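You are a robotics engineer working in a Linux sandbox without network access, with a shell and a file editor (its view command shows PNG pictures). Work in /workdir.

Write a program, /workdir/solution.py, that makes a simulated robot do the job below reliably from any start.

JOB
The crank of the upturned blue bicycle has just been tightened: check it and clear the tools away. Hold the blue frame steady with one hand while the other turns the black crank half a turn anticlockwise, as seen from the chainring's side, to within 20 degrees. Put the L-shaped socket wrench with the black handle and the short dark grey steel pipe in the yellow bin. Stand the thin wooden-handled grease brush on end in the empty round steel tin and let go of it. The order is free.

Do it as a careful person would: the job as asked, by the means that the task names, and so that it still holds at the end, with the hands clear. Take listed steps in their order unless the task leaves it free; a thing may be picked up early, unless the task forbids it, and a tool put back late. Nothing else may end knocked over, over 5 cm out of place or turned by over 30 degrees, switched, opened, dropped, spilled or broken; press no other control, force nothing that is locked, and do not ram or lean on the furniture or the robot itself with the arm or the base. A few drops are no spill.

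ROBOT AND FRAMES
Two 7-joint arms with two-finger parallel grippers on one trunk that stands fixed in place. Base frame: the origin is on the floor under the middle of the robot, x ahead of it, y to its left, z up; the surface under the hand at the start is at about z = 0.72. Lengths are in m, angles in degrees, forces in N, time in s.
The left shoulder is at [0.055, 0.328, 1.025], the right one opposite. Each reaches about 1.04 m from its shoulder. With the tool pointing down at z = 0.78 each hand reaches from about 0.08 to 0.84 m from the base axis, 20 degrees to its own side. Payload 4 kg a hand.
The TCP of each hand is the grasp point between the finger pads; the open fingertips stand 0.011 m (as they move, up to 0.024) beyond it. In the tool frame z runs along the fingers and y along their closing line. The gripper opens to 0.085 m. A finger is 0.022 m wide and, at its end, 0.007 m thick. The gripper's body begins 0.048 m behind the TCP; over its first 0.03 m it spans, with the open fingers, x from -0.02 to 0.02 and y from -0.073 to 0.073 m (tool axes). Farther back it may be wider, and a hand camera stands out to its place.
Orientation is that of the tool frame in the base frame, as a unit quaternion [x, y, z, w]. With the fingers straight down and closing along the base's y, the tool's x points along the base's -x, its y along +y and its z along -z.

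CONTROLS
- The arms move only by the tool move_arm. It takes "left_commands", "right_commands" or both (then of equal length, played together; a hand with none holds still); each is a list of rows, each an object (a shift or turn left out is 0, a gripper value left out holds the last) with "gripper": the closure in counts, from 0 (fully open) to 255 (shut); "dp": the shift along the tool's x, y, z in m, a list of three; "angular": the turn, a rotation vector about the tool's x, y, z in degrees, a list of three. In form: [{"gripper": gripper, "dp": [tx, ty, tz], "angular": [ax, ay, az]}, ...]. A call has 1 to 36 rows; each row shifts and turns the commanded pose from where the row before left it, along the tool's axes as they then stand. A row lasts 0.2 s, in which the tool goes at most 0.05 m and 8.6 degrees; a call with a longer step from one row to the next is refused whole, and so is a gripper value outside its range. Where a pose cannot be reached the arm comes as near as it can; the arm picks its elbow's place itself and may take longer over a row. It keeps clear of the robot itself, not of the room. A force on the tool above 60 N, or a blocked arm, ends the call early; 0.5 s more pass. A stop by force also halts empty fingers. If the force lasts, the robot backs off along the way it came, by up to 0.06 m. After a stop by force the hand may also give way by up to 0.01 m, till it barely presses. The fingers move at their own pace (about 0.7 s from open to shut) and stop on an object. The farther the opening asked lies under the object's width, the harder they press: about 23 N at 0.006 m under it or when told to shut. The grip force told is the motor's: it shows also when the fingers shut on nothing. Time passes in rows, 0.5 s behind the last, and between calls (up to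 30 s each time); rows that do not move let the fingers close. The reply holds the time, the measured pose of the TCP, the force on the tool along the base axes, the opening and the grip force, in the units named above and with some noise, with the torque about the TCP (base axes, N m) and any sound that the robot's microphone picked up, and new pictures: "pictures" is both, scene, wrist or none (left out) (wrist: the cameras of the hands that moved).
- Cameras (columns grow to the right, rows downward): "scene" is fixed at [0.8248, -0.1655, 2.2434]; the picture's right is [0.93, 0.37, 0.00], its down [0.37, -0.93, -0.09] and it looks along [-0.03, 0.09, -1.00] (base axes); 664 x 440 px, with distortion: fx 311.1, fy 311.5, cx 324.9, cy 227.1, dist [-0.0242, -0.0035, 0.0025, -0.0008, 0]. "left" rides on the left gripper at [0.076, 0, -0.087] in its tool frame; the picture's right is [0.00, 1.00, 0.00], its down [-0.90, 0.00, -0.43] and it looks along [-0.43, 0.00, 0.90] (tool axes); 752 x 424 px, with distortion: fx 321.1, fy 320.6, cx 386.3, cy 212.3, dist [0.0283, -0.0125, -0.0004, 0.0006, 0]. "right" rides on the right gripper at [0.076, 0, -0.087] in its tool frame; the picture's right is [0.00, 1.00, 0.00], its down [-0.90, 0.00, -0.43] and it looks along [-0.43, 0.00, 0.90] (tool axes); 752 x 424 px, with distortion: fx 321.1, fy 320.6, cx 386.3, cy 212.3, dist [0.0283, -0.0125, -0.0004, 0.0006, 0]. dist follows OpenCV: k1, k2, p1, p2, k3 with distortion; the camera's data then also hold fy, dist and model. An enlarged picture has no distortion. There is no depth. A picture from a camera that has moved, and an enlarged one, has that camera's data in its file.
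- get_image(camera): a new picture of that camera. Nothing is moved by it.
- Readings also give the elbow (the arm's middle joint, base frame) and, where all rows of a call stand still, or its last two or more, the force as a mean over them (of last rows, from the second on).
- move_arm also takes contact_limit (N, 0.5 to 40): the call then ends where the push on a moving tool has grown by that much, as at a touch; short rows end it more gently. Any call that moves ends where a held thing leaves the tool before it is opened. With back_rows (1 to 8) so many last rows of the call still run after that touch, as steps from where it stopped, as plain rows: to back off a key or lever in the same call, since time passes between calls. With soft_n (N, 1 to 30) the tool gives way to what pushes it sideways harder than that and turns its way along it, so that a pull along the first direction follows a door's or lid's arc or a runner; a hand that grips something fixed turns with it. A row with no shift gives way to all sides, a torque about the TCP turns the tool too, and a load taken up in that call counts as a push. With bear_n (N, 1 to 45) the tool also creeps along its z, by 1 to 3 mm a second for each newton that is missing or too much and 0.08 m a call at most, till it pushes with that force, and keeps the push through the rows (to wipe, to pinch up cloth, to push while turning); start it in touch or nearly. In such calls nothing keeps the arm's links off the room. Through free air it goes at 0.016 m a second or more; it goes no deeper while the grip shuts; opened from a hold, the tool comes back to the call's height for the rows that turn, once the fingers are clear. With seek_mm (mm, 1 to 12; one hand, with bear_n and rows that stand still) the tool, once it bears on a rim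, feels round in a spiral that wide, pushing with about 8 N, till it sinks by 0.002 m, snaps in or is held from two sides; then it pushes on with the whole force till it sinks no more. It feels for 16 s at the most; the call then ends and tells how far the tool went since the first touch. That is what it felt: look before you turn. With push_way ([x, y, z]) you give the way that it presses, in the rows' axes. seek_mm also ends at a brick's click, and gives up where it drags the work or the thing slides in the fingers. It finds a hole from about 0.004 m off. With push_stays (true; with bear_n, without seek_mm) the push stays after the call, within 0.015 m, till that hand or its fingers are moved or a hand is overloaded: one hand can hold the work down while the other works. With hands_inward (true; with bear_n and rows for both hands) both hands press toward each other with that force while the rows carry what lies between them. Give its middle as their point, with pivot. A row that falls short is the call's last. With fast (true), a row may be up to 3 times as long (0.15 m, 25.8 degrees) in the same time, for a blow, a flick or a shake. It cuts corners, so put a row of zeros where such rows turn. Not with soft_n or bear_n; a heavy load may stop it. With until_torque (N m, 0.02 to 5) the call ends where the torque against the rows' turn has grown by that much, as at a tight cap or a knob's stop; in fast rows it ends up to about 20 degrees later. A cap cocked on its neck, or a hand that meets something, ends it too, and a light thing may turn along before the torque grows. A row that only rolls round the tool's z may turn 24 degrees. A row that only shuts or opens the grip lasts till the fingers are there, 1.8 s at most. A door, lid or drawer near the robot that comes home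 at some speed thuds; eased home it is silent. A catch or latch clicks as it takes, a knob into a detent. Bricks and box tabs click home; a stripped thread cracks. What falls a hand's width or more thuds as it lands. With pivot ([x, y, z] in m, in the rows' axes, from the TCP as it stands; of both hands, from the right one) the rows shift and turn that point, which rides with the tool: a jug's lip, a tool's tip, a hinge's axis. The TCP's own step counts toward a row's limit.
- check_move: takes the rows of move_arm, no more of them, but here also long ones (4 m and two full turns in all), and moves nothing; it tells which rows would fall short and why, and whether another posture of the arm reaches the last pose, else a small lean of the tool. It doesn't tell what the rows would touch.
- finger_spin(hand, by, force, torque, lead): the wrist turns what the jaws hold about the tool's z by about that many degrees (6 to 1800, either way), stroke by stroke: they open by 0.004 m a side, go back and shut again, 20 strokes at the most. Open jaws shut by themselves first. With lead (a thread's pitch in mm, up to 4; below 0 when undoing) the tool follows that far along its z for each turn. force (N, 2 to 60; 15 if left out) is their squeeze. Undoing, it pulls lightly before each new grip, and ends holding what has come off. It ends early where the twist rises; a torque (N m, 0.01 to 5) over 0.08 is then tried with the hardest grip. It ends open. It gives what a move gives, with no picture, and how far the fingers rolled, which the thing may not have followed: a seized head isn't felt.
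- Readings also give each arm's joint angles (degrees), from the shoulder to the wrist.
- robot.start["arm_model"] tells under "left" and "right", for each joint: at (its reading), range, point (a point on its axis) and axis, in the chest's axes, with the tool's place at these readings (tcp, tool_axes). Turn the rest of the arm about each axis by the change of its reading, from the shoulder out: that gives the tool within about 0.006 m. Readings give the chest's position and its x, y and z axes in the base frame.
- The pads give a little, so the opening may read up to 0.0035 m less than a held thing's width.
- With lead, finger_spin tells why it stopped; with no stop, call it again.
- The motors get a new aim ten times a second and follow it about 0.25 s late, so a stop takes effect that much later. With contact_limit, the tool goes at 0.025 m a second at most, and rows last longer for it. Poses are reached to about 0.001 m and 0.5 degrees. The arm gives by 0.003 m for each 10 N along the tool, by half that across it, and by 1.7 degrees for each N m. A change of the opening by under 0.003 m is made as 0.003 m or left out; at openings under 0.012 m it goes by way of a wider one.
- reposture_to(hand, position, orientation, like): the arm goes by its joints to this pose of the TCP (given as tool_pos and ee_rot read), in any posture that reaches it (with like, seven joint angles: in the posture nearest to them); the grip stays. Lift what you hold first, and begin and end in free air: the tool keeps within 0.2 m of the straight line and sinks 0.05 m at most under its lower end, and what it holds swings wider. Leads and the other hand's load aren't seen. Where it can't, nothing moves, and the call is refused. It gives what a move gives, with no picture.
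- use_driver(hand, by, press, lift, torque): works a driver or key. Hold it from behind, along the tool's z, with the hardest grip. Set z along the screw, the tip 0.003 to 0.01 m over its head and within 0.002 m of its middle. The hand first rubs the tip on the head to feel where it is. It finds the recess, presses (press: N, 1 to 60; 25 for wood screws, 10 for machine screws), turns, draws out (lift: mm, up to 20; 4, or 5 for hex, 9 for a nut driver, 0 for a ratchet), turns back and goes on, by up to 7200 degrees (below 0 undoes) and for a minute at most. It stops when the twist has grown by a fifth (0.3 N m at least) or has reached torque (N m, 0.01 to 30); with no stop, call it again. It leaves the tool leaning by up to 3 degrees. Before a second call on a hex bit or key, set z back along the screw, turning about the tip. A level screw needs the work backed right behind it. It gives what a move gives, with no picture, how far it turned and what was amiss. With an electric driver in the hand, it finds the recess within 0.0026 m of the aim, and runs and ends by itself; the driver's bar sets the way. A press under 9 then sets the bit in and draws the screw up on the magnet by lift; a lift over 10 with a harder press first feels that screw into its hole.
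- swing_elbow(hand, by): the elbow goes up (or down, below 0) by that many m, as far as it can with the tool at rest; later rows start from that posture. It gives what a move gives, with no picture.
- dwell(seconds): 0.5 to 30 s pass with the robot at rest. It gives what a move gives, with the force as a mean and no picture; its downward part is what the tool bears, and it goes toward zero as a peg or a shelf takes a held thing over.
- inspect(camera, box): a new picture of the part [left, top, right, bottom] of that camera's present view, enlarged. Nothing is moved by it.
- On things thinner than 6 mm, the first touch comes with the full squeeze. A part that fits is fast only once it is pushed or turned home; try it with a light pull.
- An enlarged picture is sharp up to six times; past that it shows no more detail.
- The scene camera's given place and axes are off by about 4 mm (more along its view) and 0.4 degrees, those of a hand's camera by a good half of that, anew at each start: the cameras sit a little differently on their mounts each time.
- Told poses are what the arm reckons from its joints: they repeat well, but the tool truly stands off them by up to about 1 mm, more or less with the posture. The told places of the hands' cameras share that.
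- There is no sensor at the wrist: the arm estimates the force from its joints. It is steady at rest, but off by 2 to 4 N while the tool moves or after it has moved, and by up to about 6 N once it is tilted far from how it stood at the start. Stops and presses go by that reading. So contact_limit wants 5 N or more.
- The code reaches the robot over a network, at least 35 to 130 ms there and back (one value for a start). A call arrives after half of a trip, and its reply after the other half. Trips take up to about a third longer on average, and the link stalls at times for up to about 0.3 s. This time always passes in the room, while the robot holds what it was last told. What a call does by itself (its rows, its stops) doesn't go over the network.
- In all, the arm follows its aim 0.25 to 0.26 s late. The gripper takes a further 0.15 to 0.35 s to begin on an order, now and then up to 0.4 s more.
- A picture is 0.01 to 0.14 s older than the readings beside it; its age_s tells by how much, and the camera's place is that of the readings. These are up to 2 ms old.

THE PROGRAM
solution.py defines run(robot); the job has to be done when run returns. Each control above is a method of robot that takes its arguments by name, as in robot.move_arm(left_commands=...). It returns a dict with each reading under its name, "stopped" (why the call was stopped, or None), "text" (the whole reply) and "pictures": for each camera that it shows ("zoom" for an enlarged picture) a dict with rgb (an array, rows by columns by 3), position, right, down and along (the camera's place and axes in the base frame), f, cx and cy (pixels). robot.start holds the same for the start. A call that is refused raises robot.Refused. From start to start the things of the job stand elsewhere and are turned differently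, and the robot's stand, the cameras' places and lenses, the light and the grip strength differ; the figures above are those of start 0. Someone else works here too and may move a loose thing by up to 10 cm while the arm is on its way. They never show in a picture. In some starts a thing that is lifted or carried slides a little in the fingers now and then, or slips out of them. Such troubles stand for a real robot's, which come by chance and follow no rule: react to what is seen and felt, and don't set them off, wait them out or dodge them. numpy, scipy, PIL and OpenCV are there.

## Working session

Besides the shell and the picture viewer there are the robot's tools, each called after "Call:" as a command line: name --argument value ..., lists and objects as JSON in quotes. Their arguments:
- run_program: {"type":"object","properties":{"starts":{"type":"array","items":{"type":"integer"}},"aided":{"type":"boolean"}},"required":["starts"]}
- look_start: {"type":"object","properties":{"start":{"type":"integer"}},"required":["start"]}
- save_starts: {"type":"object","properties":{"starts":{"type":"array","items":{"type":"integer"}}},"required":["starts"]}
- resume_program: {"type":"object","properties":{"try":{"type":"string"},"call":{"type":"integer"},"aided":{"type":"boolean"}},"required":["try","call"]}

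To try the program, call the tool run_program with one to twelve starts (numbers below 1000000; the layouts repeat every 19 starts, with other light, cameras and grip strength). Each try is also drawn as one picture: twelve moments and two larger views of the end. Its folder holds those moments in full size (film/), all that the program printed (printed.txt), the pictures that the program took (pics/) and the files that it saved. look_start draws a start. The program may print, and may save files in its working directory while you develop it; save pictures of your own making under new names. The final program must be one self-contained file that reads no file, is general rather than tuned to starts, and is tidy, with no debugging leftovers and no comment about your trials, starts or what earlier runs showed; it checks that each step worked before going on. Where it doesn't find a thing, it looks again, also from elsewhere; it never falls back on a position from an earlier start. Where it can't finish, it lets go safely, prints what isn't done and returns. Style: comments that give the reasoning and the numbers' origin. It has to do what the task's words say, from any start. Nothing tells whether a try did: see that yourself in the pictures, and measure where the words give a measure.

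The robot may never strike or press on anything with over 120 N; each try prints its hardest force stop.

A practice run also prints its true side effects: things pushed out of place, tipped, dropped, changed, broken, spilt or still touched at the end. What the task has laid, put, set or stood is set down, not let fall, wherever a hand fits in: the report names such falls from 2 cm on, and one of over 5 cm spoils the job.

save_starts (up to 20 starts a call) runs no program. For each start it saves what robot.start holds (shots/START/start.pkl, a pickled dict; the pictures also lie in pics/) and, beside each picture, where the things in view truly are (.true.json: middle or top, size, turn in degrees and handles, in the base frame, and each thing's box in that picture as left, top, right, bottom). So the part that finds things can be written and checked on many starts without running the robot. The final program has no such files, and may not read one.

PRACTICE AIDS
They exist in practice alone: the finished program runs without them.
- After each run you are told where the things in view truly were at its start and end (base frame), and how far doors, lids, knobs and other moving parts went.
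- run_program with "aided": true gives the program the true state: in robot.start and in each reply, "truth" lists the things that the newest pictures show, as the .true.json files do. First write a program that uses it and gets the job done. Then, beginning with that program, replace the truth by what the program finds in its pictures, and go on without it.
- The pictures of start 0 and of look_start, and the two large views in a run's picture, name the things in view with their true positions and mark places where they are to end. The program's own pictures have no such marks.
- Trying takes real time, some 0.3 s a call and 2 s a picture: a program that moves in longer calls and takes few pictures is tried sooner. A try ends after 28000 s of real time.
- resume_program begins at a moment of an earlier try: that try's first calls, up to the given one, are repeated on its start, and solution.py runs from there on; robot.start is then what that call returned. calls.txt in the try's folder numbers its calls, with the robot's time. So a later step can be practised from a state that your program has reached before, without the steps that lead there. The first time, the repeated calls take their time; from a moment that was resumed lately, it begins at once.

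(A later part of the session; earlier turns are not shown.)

```bash
cd /workdir/dev; cat p3_eyes.py
```

```text
# ---------------------------------------------------------------- seeing
# Everything is found in one way: a sketch of the thing is laid into the picture, and shifted
# until its lines lie on the picture's edges. Edges outlast sun, shade and colour casts.

def spot(point, axis=Z, side=0.0, front=0.0):
    """A point of a sketch. It stands off a bar's axis by side across the line of sight and by
    front along it, which gives the outline of a round bar from wherever it is seen."""
    return [*point, *axis, side, front]


def line(points, side=0.0):
    """Probes for an edge along these points: pairs of spots that show its direction."""
    axes = unit(np.gradient(np.array(points, float), axis=0))
    return [(spot(p, axis, side), spot(p + 0.001 * axis, axis, side)) for p, axis in zip(points, axes)]


def along(a, b, spacing=0.008):
    """Points on the way from a to b that keep off its ends."""
    count = max(2, round(np.linalg.norm(np.subtract(b, a)) / spacing))
    return np.linspace(a, b, 2 * count + 1)[1::2]


def circle(centre, radius, u=X, v=Y, count=36):
    angles = np.linspace(0, 2 * np.pi, count, endpoint=False)[:, None]
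    return centre + radius * (np.cos(angles) * u + np.sin(angles) * v)


def sides(a, b, radius, spacing=0.008):
    return line(along(a, b, spacing), radius) + line(along(a, b, spacing), -radius)


def end(a, b, radius):
    """Probes for the edge across the end b of a bar."""
    axis = unit(np.subtract(b, a))
    return [[spot(b, axis, radius * np.sin(angle), radius * np.cos(angle)) for angle in (first, first + 0.05)]
            for first in np.linspace(-0.7, 0.7, 5)]


def across(a, b, first, second, spacing=0.016):
    """Probes that compare two places to either side of a bar's axis, all along it."""
    axis = unit(np.subtract(b, a))
    return [(spot(p, axis, way * first), spot(p, axis, way * second))
            for p in along(a, b, spacing) for way in (1, -1)]


def flanks(a, b, radius):
    """Probes that compare a bar with what lies to its left and right."""
    return across(a, b, radius / 2, radius + 0.004)


# What a probe asks for, as weights on the maps that features() makes: an edge, yellow, or that its
# first spot be darker, warmer, greener or bluer than its second. A step in the logarithm of the
# colours by one over the weight counts as plain to see.
EDGE, YELLOW = np.eye(6)[[0, 2]]
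DARKER, WARMER, GREENER, BLUER = np.array(
    [(0, 0, 0, 0, -5, 0), (0, 0, 0, 7, 0, -7), (0, 0, 0, -14, 14, 0), (0, 0, 0, -3, -3, 6)])
GRAIN = 0.014           # the floor's own speckle makes edges up to about this strong


class Sketch:
    """How a thing looks: parts of (weight, kind, probes), in the thing's own frame."""

    def __init__(self, *parts):
        self.probes = np.array([probe for _, _, probes in parts for probe in probes])
        self.kinds = np.array([kind for _, kind, probes in parts for _ in probes])
        self.weights = np.array([weight / len(probes) for weight, _, probes in parts for _ in probes])
        self.weights /= self.weights[self.weights > 0].sum()
        self.part = np.array([k for k, (_, _, probes) in enumerate(parts) for _ in probes])

    def spots(self, poses, eye):
        """Where the probes' spots are, for a batch of poses seen from eye."""
        flat = self.probes.reshape(-1, 8)
        points, axes = placed(poses, flat[:, :3]), flat[:, 3:6] @ poses[:, :3, :3].transpose(0, 2, 1)
        side = unit(np.cross(axes, points - eye))
        # Of the two halves of a bar's end, the one that sticks out farther makes the outline.
        front = np.cross(axes, side) * np.sign(((points - eye) * axes).sum(-1, keepdims=True))
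        return points + flat[:, 6:7] * side + flat[:, 7:] * front


def features(rgb):
    """Six maps of a picture: two for edges, one for yellow, and the logarithm of each colour.

    An edge is kept as a vector of twice its angle, so that it does not matter which side is the
    brighter. Its length is near 1 on any sharp edge, and small on speckle and on soft shading.
    """
    log = np.log(cv2.GaussianBlur(rgb.astype(np.float32), (0, 0), 0.8) + 25)
    gx, gy = (cv2.Sobel(log, -1, *order, scale=1 / 8) for order in ((1, 0), (0, 1)))
    slope = np.sqrt((gx * gx + gy * gy).mean(-1)) + 1e-6
    crest = np.maximum(slope - 0.8 * cv2.GaussianBlur(slope, (0, 0), 2.5), 0)
    scale = crest / np.hypot(cv2.dilate(crest, np.ones((3, 3), np.uint8)), GRAIN) / slope ** 2
    # Green over blue: about 0.1 on concrete, 0.25 on wood, and 0.4 or more on the yellow bin.
    yellow = np.clip((log[..., 1] - log[..., 2] - 0.22) / 0.15, -1, 1)
    return np.dstack([(gy * gy - gx * gx).mean(-1) * scale, -2 * (gx * gy).mean(-1) * scale, yellow, log])


class View:
    """One picture, with the place that it was taken from."""

    def __init__(self, picture, offset=np.zeros(3)):
        self.picture = picture
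        self.eye = picture["position"] + offset
        self.axes = np.column_stack([picture[axis] for axis in ("right", "down", "along")])
        self.free = np.ones(picture["rgb"].shape[:2], np.float32)
        self.free[[0, 1, -2, -1]] = self.free[:, [0, 1, -2, -1]] = 0
        self.maps = {0: features(picture["rgb"])}

    def project(self, points):
        """The pixels of points in the base frame; what is not before the lens goes far outside."""
        camera = self.picture
        x, y, z = np.moveaxis((points - self.eye) @ self.axes, -1, 0)
        ahead = z > 0.5 * np.hypot(x, y)
        x, y = np.where(ahead, x, 0) / z, np.where(ahead, y, 0) / z
        k1, k2, p1, p2, k3 = camera.get("dist", np.zeros(5))
        r2 = x * x + y * y
        gain = 1 + r2 * (k1 + r2 * (k2 + r2 * k3))
        u = camera["cx"] + camera["f"] * (x * gain + 2 * p1 * x * y + p2 * (r2 + 2 * x * x))
        v = camera["cy"] + camera.get("fy", camera["f"]) * (y * gain + 2 * p2 * x * y + p1 * (r2 + 2 * y * y))
        return np.stack([np.where(ahead, u, -1000), v], -1).astype(np.float32)

    def cover(self, points):
        """Leave out the part of the picture that a convex body with these corners hides."""
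        pixels = self.project(np.array(points))
        hull = cv2.convexHull(pixels[pixels[:, 0] > -1000].round().astype(np.int32))
        cv2.fillConvexPoly(self.free, hull, 0)

    def cover_hand(self, hand, opening):
        """Each finger is a pad with a knuckle behind it, and links that spread from there."""
        half, tip = opening / 2, fingertip(opening)
        for way in (1, -1):
            pad = itertools.product((-0.013, 0.013), (half - 0.002, half + 0.016), (tip + 0.002, -0.045))
            links = [*itertools.product((-0.015, 0.018), (half - 0.002, half + 0.04), (tip - 0.038,)),
                     *itertools.product((-0.015, 0.018), (0.009, 0.075), (-0.07,))]
            for corners in (pad, links):
                self.cover(placed(hand, np.array(list(corners)) * (1, way, 1)))

    def cover_tool(self, tool, pose):
        for a, b, radius in tool.bars:
            box = (radius + 0.002) * np.array(list(itertools.product((-0.9, 0.9), repeat=3)))
            self.cover(placed(pose, np.vstack([a + box, b + box])))

    def read(self, image, points):
        return cv2.remap(image, self.project(points), None, cv2.INTER_LINEAR)

    def match(self, sketch, poses, reach=0.0):
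        """For each pose: how well the sketch fits (1 at best), and the share of it that is in view.
        With a reach (m), edges that far off count too."""
        spots = sketch.spots(poses, self.eye)
        pixels = self.project(spots)
        spread = reach * self.picture["f"] / np.linalg.norm(poses[0, :3, 3] - self.eye)
        blur = 2 ** round(np.log2(spread / 2)) if spread > 1.5 else 0
        if blur not in self.maps:
            self.maps[blur] = cv2.GaussianBlur(self.maps[0], (0, 0), blur)
            self.maps[blur][..., :2] *= np.hypot(1, blur / 1.5)     # blur thins an edge by that much
        values = cv2.remap(self.maps[blur], pixels, None, cv2.INTER_LINEAR)
        free = cv2.remap(self.free, pixels, None, cv2.INTER_LINEAR)
        first, second, seen = values[:, ::2], values[:, 1::2], free[:, ::2] * free[:, 1::2]
        dx, dy = np.moveaxis(pixels[:, 1::2] - pixels[:, ::2], -1, 0)
        edge = (first[..., 0] * (dx * dx - dy * dy) + first[..., 1] * 2 * dx * dy) / (dx * dx + dy * dy + 1e-9)
        marks = (sketch.kinds[:, 0] * edge + sketch.kinds[:, 2] * first[..., 2]
                 + np.tanh(((first - second)[..., 3:] * sketch.kinds[:, 3:]).sum(-1)))
        marks = np.where(sketch.weights > 0, marks, np.maximum(marks, 0))
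        self.marks = marks; self.seen = seen
        weights = np.abs(sketch.weights)
        return (marks * seen) @ sketch.weights, seen @ weights / weights.sum()

    def from_above(self, xs, ys, height):
        """The picture as a map of the level plane at this height, and where that map is good: in
        view, and seen at no more than 55 degrees from overhead."""
        points = np.stack([*np.meshgrid(xs, ys), np.full((len(ys), len(xs)), height)], -1)
        steep = unit(self.eye - points)[..., 2] > np.cos(np.radians(55))
        return self.read(self.picture["rgb"], points), steep & (self.read(self.free, points) > 0.99)


def fit(views, sketch, poses, steps, halvings=5):
    """Shift and turn each of the poses, in its own frame and by ever smaller steps (x, y, z, and
    degrees about them), to where the sketch fits the views best. The worse half drops out after
    each round. Returns the best pose, how well the part in view fits, and that part's share."""
    poses = np.array(poses)
    begun = poses[:, :3, 3]
    ways = np.array(list(itertools.product(*[(0, -step, step) if step else (0,) for step in steps])))
    for level in range(halvings):
        moves = np.tile(np.eye(4), (len(ways), 1, 1))
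        moves[:, :3, 3] = ways[:, :3] / 2 ** level
        moves[:, :3, :3] = Rotation.from_rotvec(ways[:, 3:] / 2 ** level, degrees=True).as_matrix()
        reach = max(steps[:3]) / 2 ** level if level < halvings - 1 else 0
        for _ in range(6):
            trials = poses[:, None] @ moves
            scores, shares = np.mean([view.match(sketch, trials.reshape(-1, 4, 4), reach)
                                      for view in views], axis=0).reshape(2, len(poses), -1)
            # What is hidden counts as a fair fit, and a shift has to be worth something: so a
            # pose stays as it is in any direction that the picture says nothing about.
            moved = np.linalg.norm(trials[..., :3, 3] - begun[:, None], axis=-1) / max(steps[:3])
            merits = scores + 0.3 * (1 - shares)
            index = np.arange(len(poses)), (merits - 0.01 * moved).argmax(1)
            poses = trials[index]
            if not index[1].any():
                break
        order = np.argsort(-merits[index])[:max(len(poses) // 2, 3)]
        poses, begun, scores, shares = (a[order] for a in (poses, begun, scores[index], shares[index]))
    return poses[0], scores[0] / max(shares[0], 0.01), shares[0]


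def guesses(view, sketch, origin, level, yaws, count=40):
    """The likeliest poses of a thing on the floor, whose frame is origin high. The part of its
    sketch that lies level high in that frame is slid over a map of that plane, at each yaw."""
    cell, half = 0.0025, 60
    xs, ys = np.arange(0.2, 1.05, cell), np.arange(-0.85, 0.85, cell)
    rgb, good = view.from_above(xs, ys, origin + level)
    if not good.any():
        return []
    left, top, width, height = cv2.boundingRect(good.astype(np.uint8))
    part = np.s_[top:top + height, left:left + width]
    maps = cv2.GaussianBlur(features(rgb[part])[..., :3] * good[part][..., None], (0, 0), 1.0)
    maps = cv2.copyMakeBorder(maps, half, half, half, half, cv2.BORDER_CONSTANT)
    used = (np.abs(sketch.probes[:, 0, 2] - level) < 0.01) & sketch.kinds[:, :3].any(1)
    found = []
    for yaw in yaws:
        spots = sketch.spots(turn(Z, yaw)[None], 100 * Z)[0].reshape(-1, 2, 3)[used]
        dx, dy = unit(spots[:, 1, :2] - spots[:, 0, :2]).T
        edge, _, yellow = sketch.kinds[used, :3].T
        wanted = np.column_stack([edge * (dx * dx - dy * dy), edge * 2 * dx * dy, yellow])
        score = np.zeros((height, width), np.float32)
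        for (u, v), weights in zip((spots[:, 0, :2] / cell).round().astype(int) + half,
                                   wanted * sketch.weights[used, None]):
            score += cv2.transform(maps[v:v + height, u:u + width], weights[None])
        peaks = np.flatnonzero((score == cv2.dilate(score, np.ones((13, 13), np.uint8))) & (score > 0))
        found += [(score.flat[k], xs[left + k % width], ys[top + k // width], yaw)
                  for k in peaks[np.argsort(-score.flat[peaks])[:count]]]
    best = []
    for _, x, y, yaw in sorted(found, reverse=True):
        if all(np.hypot(x - a, y - b) > 0.015 or abs(wrapped(yaw - c)) > 12 for a, b, c in best):
            best.append((x, y, yaw))
            if len(best) == count:
                break
    return [shift(x, y, origin) @ turn(Z, yaw) for x, y, yaw in best]


def beyond(a, b, radius):
    """Probes for sides that go on past the end b: a sign of something longer than the bar."""
    axis = unit(np.subtract(b, a))
    return sides(b + 0.008 * axis, b + 0.032 * axis, radius)


def sketch_wrench():
    (butt, neck, radius), (_, _, thin), _, shank, socket = WRENCH.bars
    handle, shaft = (neck, butt, radius), (neck, (0.066, 0, 0), thin)
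    return Sketch((2.5, EDGE, sides(*handle)), (1.5, EDGE, sides(*shaft)),
                  (1.5, EDGE, sides(*shank)), (1, EDGE, sides(*socket)),
                  (0.6, EDGE, end(*handle)), (0.4, EDGE, end(*socket)),
                  (1.5, DARKER / 2, flanks(*handle) + flanks(*shaft)),
                  (-1, EDGE, beyond(*handle)), (-1, EDGE, sides(*shaft[:2], radius)))


def sketch_pipe():
    (a, b, radius), = PIPE.bars
    # Unlike its shadow it is greenish, and darker at its sides than along its middle.
    return Sketch((4, EDGE, sides(a, b, radius)), (2, EDGE, end(a, b, radius) + end(b, a, radius)),
                  (1, DARKER, across(a, b, radius - 0.002, radius + 0.002)),
                  (1, DARKER, across(a, b, radius - 0.002, 0.002)), (2, GREENER, flanks(a, b, radius)),
                  (-2, EDGE, beyond(a, b, radius) + beyond(b, a, radius)))


def sketch_brush():
    (butt, neck, radius), ferrule, bristles = BRUSH.bars
    handle = neck, butt, radius
    # The bare metal of the ferrule, between wood and reddish bristles, tells which end is which.
    band = [(spot(x * X), spot(0.046 * X)) for x in (0.022, 0.07)]
    return Sketch((3, EDGE, sides(*handle)), (1.5, EDGE, sides(*ferrule) + sides(*bristles)),
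                  (1, EDGE, end(*handle) + end(*bristles)), (2, WARMER, flanks(*handle)),
                  (2, WARMER, band), (-1.5, EDGE, beyond(*handle) + beyond(*bristles)),
                  (-3, YELLOW, across(ferrule[0], bristles[1], 0.004, 0)))


def sketch_bin():
    def outline(x, y, z, corners):
        corners = np.multiply(corners, (x, y, z))
        return [probe for a, b in zip(corners, corners[1:]) for probe in line(along(a, b, 0.015))]

    rim, front = [(1, 1, 1), (-1, 1, 1), (-1, -1, 1), (1, -1, 1)], [(1, -1, 1), (1, 1, 1)]
    x, y = np.subtract(BIN_HALF, 0.002)
    # The side walls stand out beyond the low lip, which tells the front from the back.
    tips = [probe for way in (1, -1) for probe in line(along((0.09, way * 0.0715, BIN_TOP), (x, way * 0.0715, BIN_TOP)))]
    return Sketch((4, EDGE, outline(x, y, BIN_TOP, rim)), (1, EDGE, outline(x, y, BIN_LIP, front)),
                  (1.5, EDGE, outline(0.111, 0.069, BIN_FLOOR, rim + rim[:1])),
                  (1.5, YELLOW, outline(0.108, 0.065, BIN_TOP - 0.005, rim)), (1, YELLOW, tips))


def sketch_tin():
    return Sketch((3, EDGE, line(circle(TIN_TOP * Z, TIN_RADIUS - 0.001))),
                  (2, EDGE, line(circle(TIN_FLOOR * Z, TIN_RADIUS - 0.0015))),
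                  # A jar's lid of the same width has an orange wall; the tin's is plain steel.
                  (-2, WARMER, list(zip(*[[spot(point) for point in circle(TIN_TOP * Z, TIN_RADIUS + off)]
                                          for off in (-0.003, 0.006)]))))


SKETCHES = {WRENCH: sketch_wrench(), PIPE: sketch_pipe(), BRUSH: sketch_brush(),
            BIN: sketch_bin(), TIN: sketch_tin()}


def best_on_floor(thing, view):
    sketch = SKETCHES[thing]
    origin = FLOOR + (thing.radius if isinstance(thing, Tool) else 0)
    level, turns = {BIN: (BIN_TOP, 360), TIN: (TIN_TOP, 1), PIPE: (0, 180)}.get(thing, (0, 360))
    poses = guesses(view, sketch, origin, level, range(0, turns, 5))
    if not poses: return np.eye(4), 0, 0
    return fit([view], sketch, poses, (0.004, 0.004, 0, 0, 0, 0 if thing == TIN else 3))


def sketch_pads():
    """The open fingertips: the grey plate on the camera's side of each, and its pad's far edge."""
    corners = [(0.011, 0.044, -0.0264), (0.011, 0.044, 0.008), (0.011, 0.0493, 0.008), (0.011, 0.0493, -0.0264)]
    edges = [*zip(corners, corners[1:] + corners[:1]), ((-0.0105, 0.0427, -0.022), (-0.0105, 0.0427, 0.004))]
    return Sketch(*[(1, EDGE, line(along(a, b, 0.003) * (1, way, 1))) for a, b in edges for way in (1, -1)])


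def camera_offset(picture, hand):
    """A hand's camera sits some 3 mm off its told place. The open fingertips in its picture
    show by how much, in the tool's axes."""
    near = [hand @ shift(*corner) for corner in itertools.product((-0.003, 0.003), repeat=3)]
    pose, score, _ = fit([View(picture)], sketch_pads(), near, (0.002, 0.002, 0.002, 0, 0, 0))
    return -(inverse(hand) @ pose)[:3, 3] if score > 0.45 else np.zeros(3)
```

```bash
cd /workdir/dev; cat p2_arm.py
```

```text
# ---------------------------------------------------------------- arms

class Chain:
    """The kinematics of one arm, for whole batches of postures (joint angles in radians)."""

    # First guesses: elbow up or swung to either side, wrist bent either way, hand at three rolls.
    SEEDS = np.radians([(15 + swing, 35, swing, 85, 0, bend, roll) for swing in (0, -55, 55)
                        for bend in (55, -45) for roll in (0, -110, 110)])

    def __init__(self, start, side):
        model = start["arm_model"][side]
        chest = shift(*start["chest position"])
        chest[:3, :3] = np.transpose(start["chest axes"])
        self.zero = np.radians(model["at"])
        self.low, self.high = np.radians(model["range"]).T
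        self.points = placed(chest, model["point"])
        self.axes = unit(np.array(model["axis"]) @ chest[:3, :3].T)
        self.tool = chest @ aimed(model["tcp"], model["tool_axes"][2], model["tool_axes"][1])
        self.skew = np.array([np.cross(np.eye(3), axis) for axis in self.axes])

    def forward(self, q):
        """The tool's poses, and a point on each joint's axis with that axis."""
        rot, offset = np.tile(np.eye(3), (len(q), 1, 1)), np.zeros((len(q), 3))
        points, axes = np.empty((2, len(q), 7, 3))
        for j, skew in enumerate(self.skew):
            points[:, j], axes[:, j] = rot @ self.points[j] + offset, rot @ self.axes[j]
            angle = (q[:, j] - self.zero[j])[:, None, None]
            rot = rot @ (np.eye(3) + np.sin(angle) * skew + (1 - np.cos(angle)) * (skew @ skew))
            offset = points[:, j] - rot @ self.points[j]
        motion = np.tile(np.eye(4), (len(q), 1, 1))
        motion[:, :3, :3], motion[:, :3, 3] = rot, offset
        return motion @ self.tool, points, axes

    def solve(self, goals, q, rounds=20):
        """Damped least squares from q to the goals: the postures, and which of them got there."""
        lever = 0.3                     # m for each radian: about the hand's length
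        for _ in range(rounds):
            tool, points, axes = self.forward(q)
            swing = Rotation.from_matrix(goals[..., :3, :3] @ tool[:, :3, :3].transpose(0, 2, 1))
            error = np.hstack([goals[..., :3, 3] - tool[:, :3, 3], lever * swing.as_rotvec()])
            rates = np.concatenate([np.cross(axes, tool[:, None, :3, 3] - points), lever * axes], 2)
            normal = rates.transpose(0, 2, 1) @ rates + 1e-4 * np.eye(6)
            step = (rates @ np.linalg.solve(normal, error[..., None]))[..., 0]
            step *= 0.5 / np.maximum(np.abs(step).max(1, keepdims=True), 0.5)
            q = np.clip(q + step, self.low + 0.15, self.high - 0.15)    # 9 degrees of reserve
        return q, np.linalg.norm(error, axis=1) < 1e-3

    def strain(self, q):
        """How awkward postures are: 0 is easy; about 1 is a joint at its limit or a straight wrist,
        which cannot turn every way. An elbow that sinks toward the floor's things is ruled out."""
        room = np.degrees(np.minimum(q - self.low, self.high - q))
        elbow = self.forward(q)[1][:, 3, 2]
        straight_wrist = np.clip(1 - np.degrees(np.abs(q[:, 5])) / 30, 0, 1)
        return (1.5 * (np.clip(1 - room / 45, 0, 1) ** 2).sum(1) + 1.5 * straight_wrist ** 2
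                + 0.1 * (q[:, [2, 4]] ** 2).sum(1) + np.where(elbow < FLOOR + 0.28, np.inf, 0))

    def postures(self, paths, now=None):
        """For paths of equally many poses, each pose near the one before it: the posture to begin
        each path with, and the worst strain along it (infinite if it is out of reach). Given the
        posture that the arm has now, those near it are preferred."""
        paths = np.asarray(paths)
        seeds = self.SEEDS if now is None else np.vstack([self.SEEDS, now])
        goals = np.repeat(paths, len(seeds), axis=0)
        first, reached = self.solve(goals[:, 0], np.tile(seeds, (len(paths), 1)))
        q, worst = first, self.strain(first)
        for k in range(1, paths.shape[1]):
            before = q
            q, there = self.solve(goals[:, k], q, 7)
            reached &= there & (np.abs(q - before).max(1) < 1.0)    # no flip of the wrist
            worst = np.maximum(worst, self.strain(q))
        if now is not None:
            worst += 0.15 * np.abs(first - now).sum(1)
        worst = np.where(reached, worst, np.inf).reshape(len(paths), -1)
        best = worst.argmin(1)
        return first.reshape(len(paths), -1, 7)[np.arange(len(paths)), best], worst.min(1)


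class Lost(Trouble):
    """What the hand held has left its fingers."""

    def __init__(self, tool, place):
        super().__init__(f"the {tool} left the fingers")
        self.place = place


class Arm:
    """One arm with its gripper, moved by poses in the base frame."""

    OPEN = 0.085

    def __init__(self, robot, side):
        self.robot, self.side = robot, side
        self.outward = 1 if side == "left" else -1
        self.chain = Chain(robot.start, side)
        self.held = self.hold = None    # the tool in the fingers, and its pose in the hand
        self.reading = robot.start
        self.aim = self.pose            # rows count from the pose last commanded

    @property
    def pose(self):
        pose = shift(*self.reading[self.side + "_tool_pos"])
        pose[:3, :3] = Rotation.from_quat(self.reading[self.side + "_ee_rot"]).as_matrix()
        return pose

    @property
    def joints(self):
        return np.radians(self.reading[self.side + "_joint angles"])

    @property
    def opening(self):
        return self.reading[self.side + "_opening"]

    @property
    def force(self):
        return np.array(self.reading[self.side + "_force"])

    def at(self, pose, distance=0.004, angle=2.0):
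        off, turned = apart(self.pose, pose)
        return off < distance and turned < angle

    def _send(self, rows, aim, **options):
        """Play rows that end at aim. After a stop the robot goes on from where the hand stands."""
        self.reading = self.robot.move_arm(**{self.side + "_commands": rows}, **options)
        self.aim = self.pose if self.reading["stopped"] else aim
        if self.held and self.opening < 0.003:
            tool, self.held = self.held, None
            raise Lost(tool, self.pose)
        return self.reading["stopped"]

    def move(self, way, step=0.04, angle=7.5, **options):
        """Go in straight lines through the poses of way. Returns why it stopped early, or None."""
        poses = [self.aim]
        for goal in way:
            poses += between(poses[-1], goal, step, angle)
        for first in range(0, len(poses) - 1, 36):                  # 36 rows to a call
            part = poses[first:first + 37]
            rows = [{"dp": (inverse(a) @ b)[:3, 3].tolist(), "angular": twist(a, b).tolist()}
                    for a, b in zip(part, part[1:])]
            if stopped := self._send(rows, part[-1], **options):
                return stopped
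        if not self.at(self.aim, 0.002, 1.0):                       # an outstretched arm lags
            if stopped := self._send([{}, {}], self.aim):
                return stopped
        if not self.at(self.aim, 0.003, 1.5):                       # it fell short, or gave way
            self.aim = self.pose
        return None

    def go(self, way, **options):
        """Move where nothing should be met, and make sure of arriving."""
        stopped = self.move(way, **options)
        if not stopped and not self.at(way[-1], 0.003, 1.5):
            stopped = self.move(way[-1:], **options)
        if stopped or not self.at(way[-1]):
            raise Trouble(f"the {self.side} hand did not get to its place ({stopped or 'out of reach'})")

    def grip(self, opening):
        """Set the opening (0.335 mm to a count); 0 presses with the whole force."""
        if opening and abs(opening - self.opening) < 0.002:
            return
        before = self.pose
        self._send([{"gripper": int(np.clip(round(255 - opening / 0.000335), 0, 255))}], self.aim)
        if not self.at(before, 0.0015):     # closing fingers draw the hand onto a fixed thing
            self.aim = self.pose

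    def look(self):
        """A new picture from this hand's camera."""
        return View(self.robot.get_image(camera=self.side), self)

    def reposture(self, pose, q):
        """Go to pose by the joints, into posture q. Returns whether the robot found a way."""
        try:
            self.reading = self.robot.reposture_to(
                hand=self.side, position=pose[:3, 3].tolist(), like=np.degrees(q).tolist(),
                orientation=Rotation.from_matrix(pose[:3, :3]).as_quat().tolist())
        except self.robot.Refused:
            return False
        arrived = not self.reading["stopped"] and self.at(pose, 0.01, 4)
        self.aim = pose if arrived else self.pose
        return arrived

    def raised(self, pose, q, level):
        """The pose lifted to level, and drawn in as far as an outstretched arm needs for that."""
        rise = max(level - pose[2, 3], 0)
        inward = unit((self.chain.points[1] - pose[:3, 3]) * (1, 1, 0))
        poses = np.array([shift(*rise * (Z + share * inward)) @ pose for share in (0, 0.25, 0.5, 0.8)])
        postures, reached = self.chain.solve(poses, np.tile(q, (len(poses), 1)))
        easy = reached & (postures[:, 3] > min(q[3], np.radians(25)) - 0.02)    # elbow still bent
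        return poses[easy.argmax()]

    def travel(self, goal, q=None):
        """Cross over everything on the floor to goal, and arrive in the posture q.

        The TCP goes straight, but the hand turns as it would if all joints ran evenly to q: that
        picks the way round that keeps the last joint off its limit.
        """
        if q is None:
            (q,), (strain,) = self.chain.postures([[goal]], self.joints)
            if np.isinf(strain):
                raise Trouble(f"a place is out of the {self.side} arm's reach")
        # A move by the joints may sag by 0.05 m; a load may tip a little further than it was seen.
        level, step = CRUISE + 0.04, 0.04
        if self.held:
            load = placed(np.array([self.aim, goal]) @ self.hold, self.held.balls[:, :3])
            hanging = ([[self.aim[2, 3]], [goal[2, 3]]] - load[..., 2]).max()
            level, step = FLOOR + BIN_TOP + 0.05 + max(hanging, 0.035), 0.03
        start, end = self.raised(self.aim, self.joints, level), self.raised(goal, q, level)
        if start[2, 3] > self.aim[2, 3] + 0.002:
            self.go([start], step=step)
        change = np.degrees(np.abs(q - self.joints).max())
        count = 1 + int(change / (25 if self.held else 60))
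        postures = np.linspace(self.joints, q, count + 1)[1:]
        way = self.chain.forward(postures)[0]
        way[:, :3, 3] = np.linspace(start[:3, 3], end[:3, 3], count + 1)[1:]
        way[-1] = end
        postures = self.chain.solve(way, postures)[0]
        if self.held or change < 45:
            # Rows are smooth, but the robot places the elbow itself; where that has strayed far
            # from the plan, it is put right at the end.
            stopped = self.move(way, step)
            if stopped:
                raise Trouble(f"the {self.side} hand was stopped on its way ({stopped})")
            if not self.at(end, 0.02, 5) or np.degrees(np.abs(self.joints - postures[-1]).max()) > 50:
                self.reposture(end, postures[-1])
        else:
            # Hops by the joints, short enough to stay near the straight line.
            for pose, posture in zip(way, postures):
                self.reposture(pose, posture)
        if not np.allclose(self.aim, goal, atol=1e-4):
            self.go([goal], step=step)
```

```bash
cd /workdir/dev; cat p4_job.py
```

```text
# ---------------------------------------------------------------- the job

CRUISE = FLOOR + 0.185      # a TCP this high keeps fingers and load 0.03 m over the bin's rim
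DOWN = turn(X, 180)         # fingers down, with the hand's camera on the +x side
PLAY = 0.012                # how much wider than a tool the fingers open round it
TOUCH = 6.0                 # N: the lightest contact that stands out of the force reading's drift
ATTEMPTS = 8                # a tool may be moved, slip, or need passing across, and more than once

# Spots on the floor to look at, with the distance to look from. The first four show all that the
# hands reach; the others show it from elsewhere, for what was hidden or in glare.
LOOKOUTS = [(0.42, 0.2, 0.55), (0.42, -0.2, 0.55), (0.76, -0.16, 0.42), (0.72, 0.16, 0.42),
            (0.36, 0.0, 0.4), (0.58, -0.05, 0.4), (0.58, -0.4, 0.4), (0.34, -0.42, 0.4),
            (0.34, 0.4, 0.4), (0.56, 0.34, 0.4), (0.84, -0.36, 0.36), (0.86, -0.06, 0.34)]


def lifted(pose, height):
    """Pose, raised to a TCP height."""
    return shift(z=height - pose[2, 3]) @ pose


def levelled(pose):
    """The pose with the same origin and compass direction whose z axis points up."""
    return shift(*pose[:3, 3]) @ turn(Z, heading(pose))


def gazing(camera, target):
    """The hand's pose that has its camera at this place and the target in the middle of the
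    picture's upper half, which the fingers leave free: 9 degrees off the tool's z axis."""
    way = np.subtract(target, camera)
    return aimed(camera, way, np.cross(way, Z)) @ turn(Y, 9) @ shift(*-CAMERA)


class Job:
    def __init__(self, robot):
        self.left, self.right = self.arms = Arm(robot, "left"), Arm(robot, "right")
        self.where = {}             # the pose at which each thing was last seen
        self.floor = FloorMap()

    # ------------------------------------------------------------ common

    def solids(self, *but):
        """Everything known to be in the way, except the things named."""
        shapes = {BIKE: bike_solids, BIN: bin_solids, TIN: tin_solids,
                  WRENCH: WRENCH.solids, PIPE: PIPE.solids, BRUSH: BRUSH.solids}
        return ROBOT_STAND + [solid for thing, pose in self.where.items() if thing not in but
                              for solid in shapes[thing](pose)]

    @staticmethod
    def easiest(arm, paths, costs, batch=24):
        """The path with the least cost and strain together, as (path, first posture, that sum),
        or None. Paths are tried cheapest first, until no further one can win."""
        order = [k for k in np.argsort(costs) if np.isfinite(costs[k])]
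        best, now = None, arm.joints if arm.held else None
        for first in range(0, len(order), batch):
            part = order[first:first + batch]
            if best and costs[part[0]] >= best[2]:
                break
            postures, strains = arm.chain.postures([paths[k] for k in part], now)
            sums = strains + [costs[k] for k in part]
            k = sums.argmin()
            if sums[k] < (best[2] if best else np.inf):
                best = paths[part[k]], postures[k], sums[k]
        return best

    @staticmethod
    def rest(arm):
        """Go out to the arm's own side, where it is in the way of nothing."""
        aside = shift(0.33, 0.55 * arm.outward, FLOOR + 0.42) @ DOWN
        if not arm.at(aside, 0.02, 10):
            arm.travel(aside)

    def make_room(self, arm):
        self.rest(self.left if arm is self.right else self.right)

    def unfold(self):
        """Turn each hand's camera outward, which brings all joints near the middle of their range."""
        for arm in self.arms:
            goal = shift(*arm.pose[:3, 3]) @ DOWN
            if not arm.reposture(goal, arm.chain.postures([[goal]])[0][0]):
                arm.travel(goal)

    # ------------------------------------------------------------ looking

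    def look_down(self, x, y, distance, arm=None):
        """Look at a spot on the floor, from as nearly overhead as the arm and the bicycle allow."""
        arm = arm or (self.left if y > 0 else self.right)
        bearing = np.degrees(np.arctan2(y - 0.33 * arm.outward, x))
        slants = np.array([-20, -9, 0, 10, 20, 30, 40])
        poses = np.array([shift(x, y, FLOOR) @ turn(Z, bearing / 2) @ turn(Y, -slant)
                          @ shift(z=distance) @ DOWN @ turn(Y, 9) @ shift(*-CAMERA)
                          for slant in slants])
        free = clearance(poses, hand_balls(arm.OPEN), self.solids()) > 0.06
        choice = self.easiest(arm, poses[:, None], np.where(free, np.abs(slants) / 40, np.inf))
        if not choice:
            raise Trouble(f"the {arm.side} hand cannot look at the floor at {x:.2f}, {y:.2f}")
        self.make_room(arm)
        if not arm.held and arm.opening < 0.08:
            arm.grip(arm.OPEN)
        arm.travel(choice[0][0], choice[1])
        view = arm.look()
        self.floor.add(view)
        return view

    def search(self, *things):
        """Look over the floor until the place of each of these things is known."""
        for lookout in LOOKOUTS:
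            if all(thing in self.where for thing in things):
                return
            try:
                view = self.look_down(*lookout)
            except Trouble as trouble:
                print(f"Looking from elsewhere: {trouble}.")
                continue
            for thing in (BIN, TIN, WRENCH, PIPE, BRUSH):
                if thing not in self.where and (pose := find(thing, view)) is not None:
                    self.where[thing] = pose
        if missing := [str(thing) for thing in things if thing not in self.where]:
            raise Trouble("nowhere to be seen: " + ", ".join(missing))

    def watch(self, thing, arm):
        """Look at a thing from where the hand is, until it is at rest. Returns its pose."""
        for _ in range(5):
            before, pose = self.where.pop(thing), find(thing, arm.look(), self.where.get(thing))
            if pose is None:
                self.strayed[thing] = before
                raise Trouble(f"the {thing} is no longer where it was")
            self.where[thing] = pose
            off, turned = apart(levelled(before), levelled(pose))
            if off < 0.004 and turned < 3:
                return pose
        raise Trouble(f"the {thing} does not come to rest")

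    def locate(self, thing):
        """Make sure of a thing's place: first round where it was last known, then everywhere."""
        if thing not in self.where and thing in self.strayed:
            last = self.strayed.pop(thing)
            pose = find(thing, self.look_down(*last[:2, 3], 0.45))
            if pose is not None:
                self.where[thing] = pose
        self.search(thing)

    # ------------------------------------------------------------ crank

    def find_bike(self):
        """Both hands look ahead; the two pictures together give the frame's place."""
        for x, y, z in ((0.5, 0.25, 1.42), (0.56, 0.2, 1.3)):
            views = []
            for arm in self.arms:
                arm.travel(gazing((x, y * arm.outward, z), (1.0, 0.1 * arm.outward, 1.2)))
                views.append(arm.look())
            if (pose := find_frame(views)) is not None:
                self.where[BIKE] = pose
                return
        raise Trouble("the blue frame is nowhere to be seen")

    def read_crank(self):
        """Look at the chainring from two places; this also sets the frame's place exactly.
        Returns the crank's angle, anticlockwise from the rear."""
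        for places in (((0.17, -0.29, 0.03), (0.0, -0.31, 0.04)),
                       ((0.12, -0.28, -0.08), (0.02, -0.28, 0.12))):
            views = []
            for place in places:
                camera, spindle = placed(self.where[BIKE], [place, (0, -CRANK_OUT, 0)])
                self.right.travel(gazing(camera, spindle))
                views.append(self.right.look())
            if seen := find_crank(views, self.where[BIKE]):
                self.where[BIKE], angle = seen
                return angle
        raise Trouble("the crank cannot be made out")

    def hold_frame(self):
        """Grip the down tube with the left hand, far enough from the spindle to leave the other
        hand its circle. Returns the pose to withdraw to."""
        arm, (a, b, radius) = self.left, DOWN_TUBE
        along = unit(np.subtract(b, a))
        grips = [self.where[BIKE] @ aimed(a + 0.2 * along, Y, way * np.cross(along, Y))
                 for way in (1, -1)]
        choice = self.easiest(arm, [[grip @ shift(z=-back) for back in (0.22, 0.15, 0.07, 0.0)]
                                    for grip in grips], [0, 0])
        if not choice:
            raise Trouble("the frame is out of reach")
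        path, posture, _ = choice
        arm.travel(path[0], posture)
        arm.go(path[1:2])
        arm.look()
        arm.go(path[2:3])
        arm.go(path[3:], contact_limit=10)
        arm.grip(0)
        if abs(arm.opening - 2 * radius) > 0.012:
            raise Trouble(f"the fingers met {arm.opening:.3f} m, which is not the down tube")
        return path[0]

    def swing_crank(self, begin, end):
        """Take the crank arm with the right hand and carry it from one angle to another."""
        arm, bike = self.right, self.where[BIKE]
        # The fingers go just outside the chainring. Leaning outward by 18 degrees, the hand has
        # its wrist on the spindle's axis, so the arm stays nearly still while the hand rolls.
        lean = np.radians(18)
        grips = [aimed((RING_RADIUS + 0.027, -CRANK_OUT, 0), np.cos(lean) * Y + np.sin(lean) * X, way * Z)
                 for way in (1, -1)]
        angles = np.linspace(begin, end, 2 + int(abs(end - begin) / 12))
        back = -bike[:3, 1]
        paths = []
        for grip in grips:
            arc = [bike @ turn(Y, -angle) @ grip for angle in angles]
            paths.append([shift(*0.16 * back) @ arc[0], shift(*0.1 * back) @ arc[0],
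                          arc[0] @ shift(z=-0.05), *arc,
                          arc[-1] @ shift(z=-0.05), shift(*0.1 * back) @ arc[-1],
                          shift(*0.16 * back) @ arc[-1]])
        choice = self.easiest(arm, paths, [0, 0])
        if not choice:
            raise Trouble("the crank's circle is out of reach")
        path, posture, _ = choice
        arm.grip(0.05)
        arm.travel(path[0], posture)
        arm.go(path[1:3])
        arm.go(path[3:4], contact_limit=10)
        arm.grip(0)
        if not 0.012 < arm.opening < 0.028:
            raise Trouble(f"the fingers met {arm.opening:.3f} m, which is not the crank arm")
        arm.move(path[4:-3], angle=4.1)
        arm.grip(0.05)
        arm.go(path[-3:])
        arm.grip(arm.OPEN)

    def turn_crank(self):
        angle = self.read_crank()
        goal = angle + 180
        away = self.hold_frame()
        self.swing_crank(angle, goal)
        print("crank", angle, self.read_crank())
        self.left.grip(self.left.OPEN)
        self.left.go([away])

    # ------------------------------------------------------------ taking a tool

    def grasps(self, tool):
        """The ways to take a lying tool, as (tool poses, their costs)."""
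        lying = self.where[tool]
        opening = 2 * tool.radius + PLAY
        tips = [(x, y * (opening / 2 + 0.0075), fingertip(opening - PLAY / 2))
                for x in (-0.011, 0.011) for y in (-1, 1)]
        if tool is BRUSH:
            # Leaning toward the handle's end, the hand still points well down once the brush
            # is upright.
            leans = [(0, 30, 0.0), (0, 22, 0.2), (0, 12, 0.5), (0, 0, 0.8), (0, -15, 1.2),
                     (180, -22, 0.6), (180, -10, 0.8), (180, 5, 1.0), (180, 18, 1.2), (180, 30, 1.3)]
        else:
            # Leaning away from its camera, the hand is narrow enough for the bin either way round.
            # But the more it leans, the less of the pads bears on the tool.
            leans = [(flip, pitch, cost) for flip in (0, 180)
                     for pitch, cost in ((0, 0.2), (10, 0.0), (18, 0.3), (26, 0.8), (34, 1.5))]
        # The wrench goes in with the hand leaning over its socket, so it is taken that way.
        rolls = (-4 * np.sign(lying[2, 2]), 0) if tool is WRENCH else (0,)
        poses, costs = [], []
        for hold, roll, (flip, pitch, cost), aside in itertools.product(
                tool.holds, rolls, leans, (0, -0.003, 0.003)):
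            pose = (levelled(lying) @ shift(hold, aside) @ turn(X, roll) @ turn(Z, flip)
                    @ turn(Y, -pitch) @ DOWN)
            # As deep as can be: the lowest corner of a fingertip ends 1.5 mm over the floor.
            sink = (placed(pose, tips)[:, 2].min() - FLOOR - 0.0015) / -pose[2, 2]
            poses.append(pose @ shift(z=sink))
            costs.append(cost + tool.weight * 25 * abs(hold - tool.holds[0]) + 60 * abs(aside)
                         + 0.03 * abs(roll - rolls[0]))
        poses = np.array(poses)
        gaps = np.min([clearance(poses @ shift(z=-back), hand_balls(opening), self.solids(tool))
                       for back in (0, 0.03, 0.08)], axis=0)
        # A gap under 5 mm costs; a finger that grazes a round neighbour only rolls it aside.
        costs = costs + 150 * np.maximum(0.005 - gaps, 0)
        return poses, np.where(gaps > -0.004, costs, np.inf)

    @staticmethod
    def approach(grasp):
        """From over a grasp down into it; the last stretch runs along the fingers."""
        return [lifted(grasp @ shift(z=-0.1), CRUISE), grasp @ shift(z=-0.045), grasp]

    def plan_take(self, tool, destination, least=np.inf):
        """The best (arm, grasp, posture) for which destination(arm, tool, hold) has a place, if
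        the two together cost less than least."""
        poses, costs = self.grasps(tool)
        order = [k for k in np.argsort(costs)[:150] if np.isfinite(costs[k])]
        best = None
        for arm in self.arms if order else ():
            postures, strains = arm.chain.postures([self.approach(poses[k]) for k in order])
            # Far over on the other arm's side it would come too near that arm.
            sums = costs[order] + strains + 10 * max(-arm.outward * self.where[tool][1, 3] - 0.25, 0)
            tried = []
            for n in np.argsort(sums):
                grasp = poses[order[n]]
                if sums[n] >= least:
                    break
                # Grasps that are turned alike have the same places open to them.
                if any(apart(grasp, other)[1] < 3 for other in tried):
                    continue
                tried.append(grasp)
                place = destination(arm, tool, inverse(grasp) @ self.where[tool])
                if place and sums[n] + place[2] < least:
                    best, least = (arm, grasp, postures[n]), sums[n] + place[2]
        print('  plan', tool, destination.__name__, best and best[0].side, round(least, 2), best and (inverse(best[1]) @ self.where[tool])[:3, [0, 3]].T.round(3).tolist())
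        return best

    def take(self, tool, arm, grasp, posture):
        """Close in on the tool, looking at it again at each stop, then grip and lift it."""
        self.make_room(arm)
        planned = levelled(self.where[tool])
        arm.grip(2 * tool.radius + PLAY)
        arm.travel(self.approach(grasp)[0], posture)
        for stop in (1, 2):
            seen = levelled(self.watch(tool, arm))
            off, turned = apart(planned, seen)
            if off > 0.015 or turned > 8:
                raise Trouble(f"the {tool} lies {off:.3f} m and {turned:.0f} degrees off the plan")
            over, near, goal = self.approach(seen @ inverse(planned) @ grasp)
            arm.go([near])
        arm.move([goal], contact_limit=TOUCH)
        if not arm.at(goal, 0.005):
            raise Trouble(f"the fingers met something beside the {tool}")
        arm.grip(0)
        if abs(arm.opening - 2 * tool.radius) > 0.005:
            raise Trouble(f"the fingers met {arm.opening:.3f} m, which is not the {tool}")
        arm.held, arm.hold = tool, inverse(arm.pose) @ self.where.pop(tool)
        arm.hold[1, 3] = 0          # closing has drawn it to the middle
        arm.go([shift(z=0.04) @ arm.aim], step=0.012)
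        self.check_hold(arm, arm.look())
        arm.go([over], step=0.03)

    def check_hold(self, arm, view):
        """See how the tool lies in the fingers now."""
        hold = find_hold(arm.held, view, arm.hold)
        if hold is not None:
            arm.hold = hold

    def let_go(self, arm):
        tool, arm.held = arm.held, None
        self.where[tool] = arm.pose @ arm.hold
        arm.grip(2 * tool.radius + 0.007)

    @staticmethod
    def lying_flat(hold):
        """The hand's pose over a tool that lies along x at the origin, the side up that it was
        taken from."""
        hand = inverse(hold)
        return hand if hand[2, 2] < 0 else turn(X, 180) @ hand

    def carry(self, arm, container, destination):
        """Bring the tool over its container, and see that both are as the plan has them.
        Returns the path that goes on from there."""
        for _ in range(4):
            place = destination(arm, arm.held, arm.hold)
            if not place:
                raise Trouble(f"the {arm.side} hand cannot bring the {arm.held} into the {container}")
            path, posture, _ = place
            if arm.at(path[0], 0.03, 12):
                arm.go(path[:1], step=0.02)
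            else:
                arm.travel(path[0], posture)
            planned = inverse(self.where[container]) @ arm.pose @ arm.hold
            self.check_hold(arm, arm.look())
            off, turned = apart(planned, inverse(self.watch(container, arm)) @ arm.pose @ arm.hold)
            if off < 0.003 and turned < 3:
                return path
        raise Trouble(f"the {arm.held} does not stay lined up with the {container}")

    # ------------------------------------------------------------ bin

    def place_in_bin(self, arm, tool, hold):
        """Where the hand can lay the tool on the bin's floor: (path, posture, cost) or None."""
        box = self.where[BIN]
        load = np.column_stack([placed(hold, tool.balls[:, :3]), tool.balls[:, 3]])
        hand = hand_balls(2 * tool.radius + 0.007)
        poses, costs = [], []
        for way, roll in itertools.product((0, 180), range(-24, 25, 4)):
            pose = turn(Z, way) @ turn(X, roll) @ self.lying_flat(hold)
            # The knuckles are the widest part, so they go in the middle.
            knuckles = placed(pose, [(0, 0, -0.073)])[0]
            lowest = (placed(pose, load[:, :3])[:, 2] - load[:, 3]).min()
            for along in np.arange(-0.02, 0.025, 0.004):
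                poses.append(box @ shift(along, -knuckles[1], BIN_FLOOR - lowest) @ pose)
                costs.append(60 * (-lowest - tool.radius) + abs(roll) / 100)
        poses = np.array(poses)
        balls = np.vstack([hand, load])
        walls = np.min([clearance(shift(z=up) @ poses, balls, bin_solids(box))
                        for up in np.arange(0, 0.13, 0.02)], axis=0)
        # The pipe has to cross the wrench's socket, but should miss its handle.
        inside = [solid for other in (WRENCH, PIPE) if other in self.where
                  for solid in other.solids(self.where[other])[:2]]
        contents = clearance(poses, balls, inside)
        costs = (costs + 200 * np.maximum(0.008 - walls, 0) + 20 * np.maximum(0.03 - walls, 0)
                 + 100 * np.maximum(0.006 - contents, 0))
        costs[(walls < 0.002) | (clearance(poses, hand, self.solids(BIN, WRENCH, PIPE)) < 0.01)] = np.inf
        return self.easiest(arm, [[lifted(pose, CRUISE), shift(z=0.07) @ pose, pose] for pose in poses],
                            costs)

    def lay_in_bin(self, arm):
        path = self.carry(arm, BIN, self.place_in_bin)
        arm.move([shift(z=-0.003) @ path[-1]], contact_limit=TOUCH)
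        arm.look()
        # It may come to rest on the other tool, which is 0.025 m thick at most.
        if arm.pose[2, 3] > path[-1][2, 3] + 0.035:
            raise Trouble(f"the {arm.held} met something over the bin's floor")
        self.let_go(arm)
        arm.go([path[0]], step=0.02)

    # ------------------------------------------------------------ floor

    def place_on_floor(self, arm, tool, hold):
        """A free spot that both hands reach, to take the tool anew: (path, posture, cost) or None."""
        spots = np.array([shift(x, y, FLOOR + tool.radius) @ turn(Z, yaw)
                          for x in np.arange(0.36, 0.57, 0.025) for y in np.arange(-0.15, 0.151, 0.025)
                          for yaw in range(0, 360, 30)])
        poses = spots @ self.lying_flat(hold)
        spots = poses @ hold
        solids = self.solids(tool)
        gaps = np.minimum(clearance(spots, tool.balls, solids),
                          clearance(poses, hand_balls(0.04), solids))
        costs = (30 * np.maximum(0.06 - gaps, 0) + 2 * np.abs(spots[:, 1, 3])
                 + self.floor.clutter(placed(spots, tool.balls[:, :3])))
        costs[gaps < 0.02] = np.inf
        return self.easiest(arm, [[lifted(pose, CRUISE), pose] for pose in poses], costs)

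    def lay_on_floor(self, arm):
        place = self.place_on_floor(arm, arm.held, arm.hold)
        if not place:
            raise Trouble(f"there is no free spot to lay the {arm.held} on")
        (over, pose), posture, _ = place
        arm.travel(over, posture)
        arm.go([shift(z=0.04) @ pose], step=0.025)
        arm.move([shift(z=-0.003) @ pose], contact_limit=TOUCH)
        self.let_go(arm)
        arm.go([arm.aim @ shift(z=-0.045), over], step=0.02)

    # ------------------------------------------------------------ tin

    def place_in_tin(self, arm, tool, hold):
        """Where the hand can stand the brush in the tin: (path, posture, cost) or None."""
        # Bristles down, it leans on the rim by 9 degrees: enough not to topple the other way,
        # too little for its foot to slide (that takes a friction of 0.17). It leans away from
        # the hand, which then points down more steeply.
        lean = 9
        foot = TIN_RADIUS - 0.002 - tool.radius - TIN_TOP * np.tan(np.radians(lean))
        standing = (shift(-foot, 0, TIN_FLOOR + 0.001) @ turn(Y, 90 - lean)
                    @ shift(-tool.bars[-1][1][0]) @ self.lying_flat(hold))
        sides = np.array([self.where[TIN] @ turn(Z, yaw) for yaw in range(0, 360, 15)])
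        poses = sides @ standing
        gaps = clearance(poses, hand_balls(0.04), self.solids(TIN, tool))
        # The arm, from the gripper's body on, has to stay well over what lies on the floor.
        low = placed(poses, hand_balls(0.04)[:, :3])[..., 2].min(1) < TIN_TOP + FLOOR + 0.02
        costs = np.where((gaps > 0.015) & ~low, 20 * np.maximum(0.05 - gaps, 0), np.inf)
        # It goes down through the middle of the tin and only then over to the rim.
        middles = sides @ shift(0.02) @ standing
        return self.easiest(arm, [[shift(z=0.11) @ middle, shift(z=0.02) @ middle, shift(z=0.008) @ pose,
                                   pose, pose @ shift(z=-0.08)] for pose, middle in zip(poses, middles)], costs)

    def stand_in_tin(self, arm):
        # Once the brush is upright the camera looks past the tin, so it is looked at beforehand.
        self.look_down(*self.where[TIN][:2, 3], 0.32, arm)
        path = self.carry(arm, TIN, self.place_in_tin)
        arm.move(path[1:4], contact_limit=TOUCH)
        arm.look()
        if arm.pose[2, 3] > path[3][2, 3] + 0.015:
            raise Trouble("the brush met something over the tin's floor")
        self.let_go(arm)
        arm.grip(0.05)
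        arm.go([path[4]], step=0.02)
        arm.go([shift(z=0.1) @ arm.aim])
        arm.look()

    # ------------------------------------------------------------ one tool, from start to end

    def recover(self):
        """After trouble: back out of wherever the hands are, and lay down what they hold."""
        for arm in self.arms:
            if arm.pose[2, 3] < CRUISE - 0.005:
                arm.go([lifted(arm.aim, CRUISE)], step=0.02)
            if arm.held:
                self.lay_on_floor(arm)

    def clear_away(self, tool, container, destination, deliver):
        for _ in range(ATTEMPTS):
            try:
                self.recover()
                self.locate(container)
                self.locate(tool)
                plan = self.plan_take(tool, destination)
                if not plan:
                    # No hand gets it from here to there: lay it down where both reach it.
                    if not (plan := self.plan_take(tool, self.place_on_floor)):
                        raise Trouble(f"no hand can take the {tool} where it lies")
                    self.take(tool, *plan)
                    self.lay_on_floor(plan[0])
                    continue
                self.take(tool, *plan)
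                deliver(plan[0])
                self.look_down(*self.where[container][:2, 3], 0.36, plan[0])
                return
            except Lost as lost:
                print(f"Trying again: {lost}.")
                self.strayed[tool] = lost.place
            except Trouble as trouble:
                print(f"Trying again: {trouble}.")


def run(robot):
    robot = wrap(robot)
    job = Job(robot)
    job.strayed = {}
    job.unfold()
    job.find_bike()
    job.turn_crank()
    job.search(BIN, TIN, WRENCH, PIPE, BRUSH)
    job.clear_away(WRENCH, BIN, job.place_in_bin, job.lay_in_bin)
    job.clear_away(PIPE, BIN, job.place_in_bin, job.lay_in_bin)
    job.clear_away(BRUSH, TIN, job.place_in_tin, job.stand_in_tin)
    for arm in job.arms:
        job.rest(arm)
```

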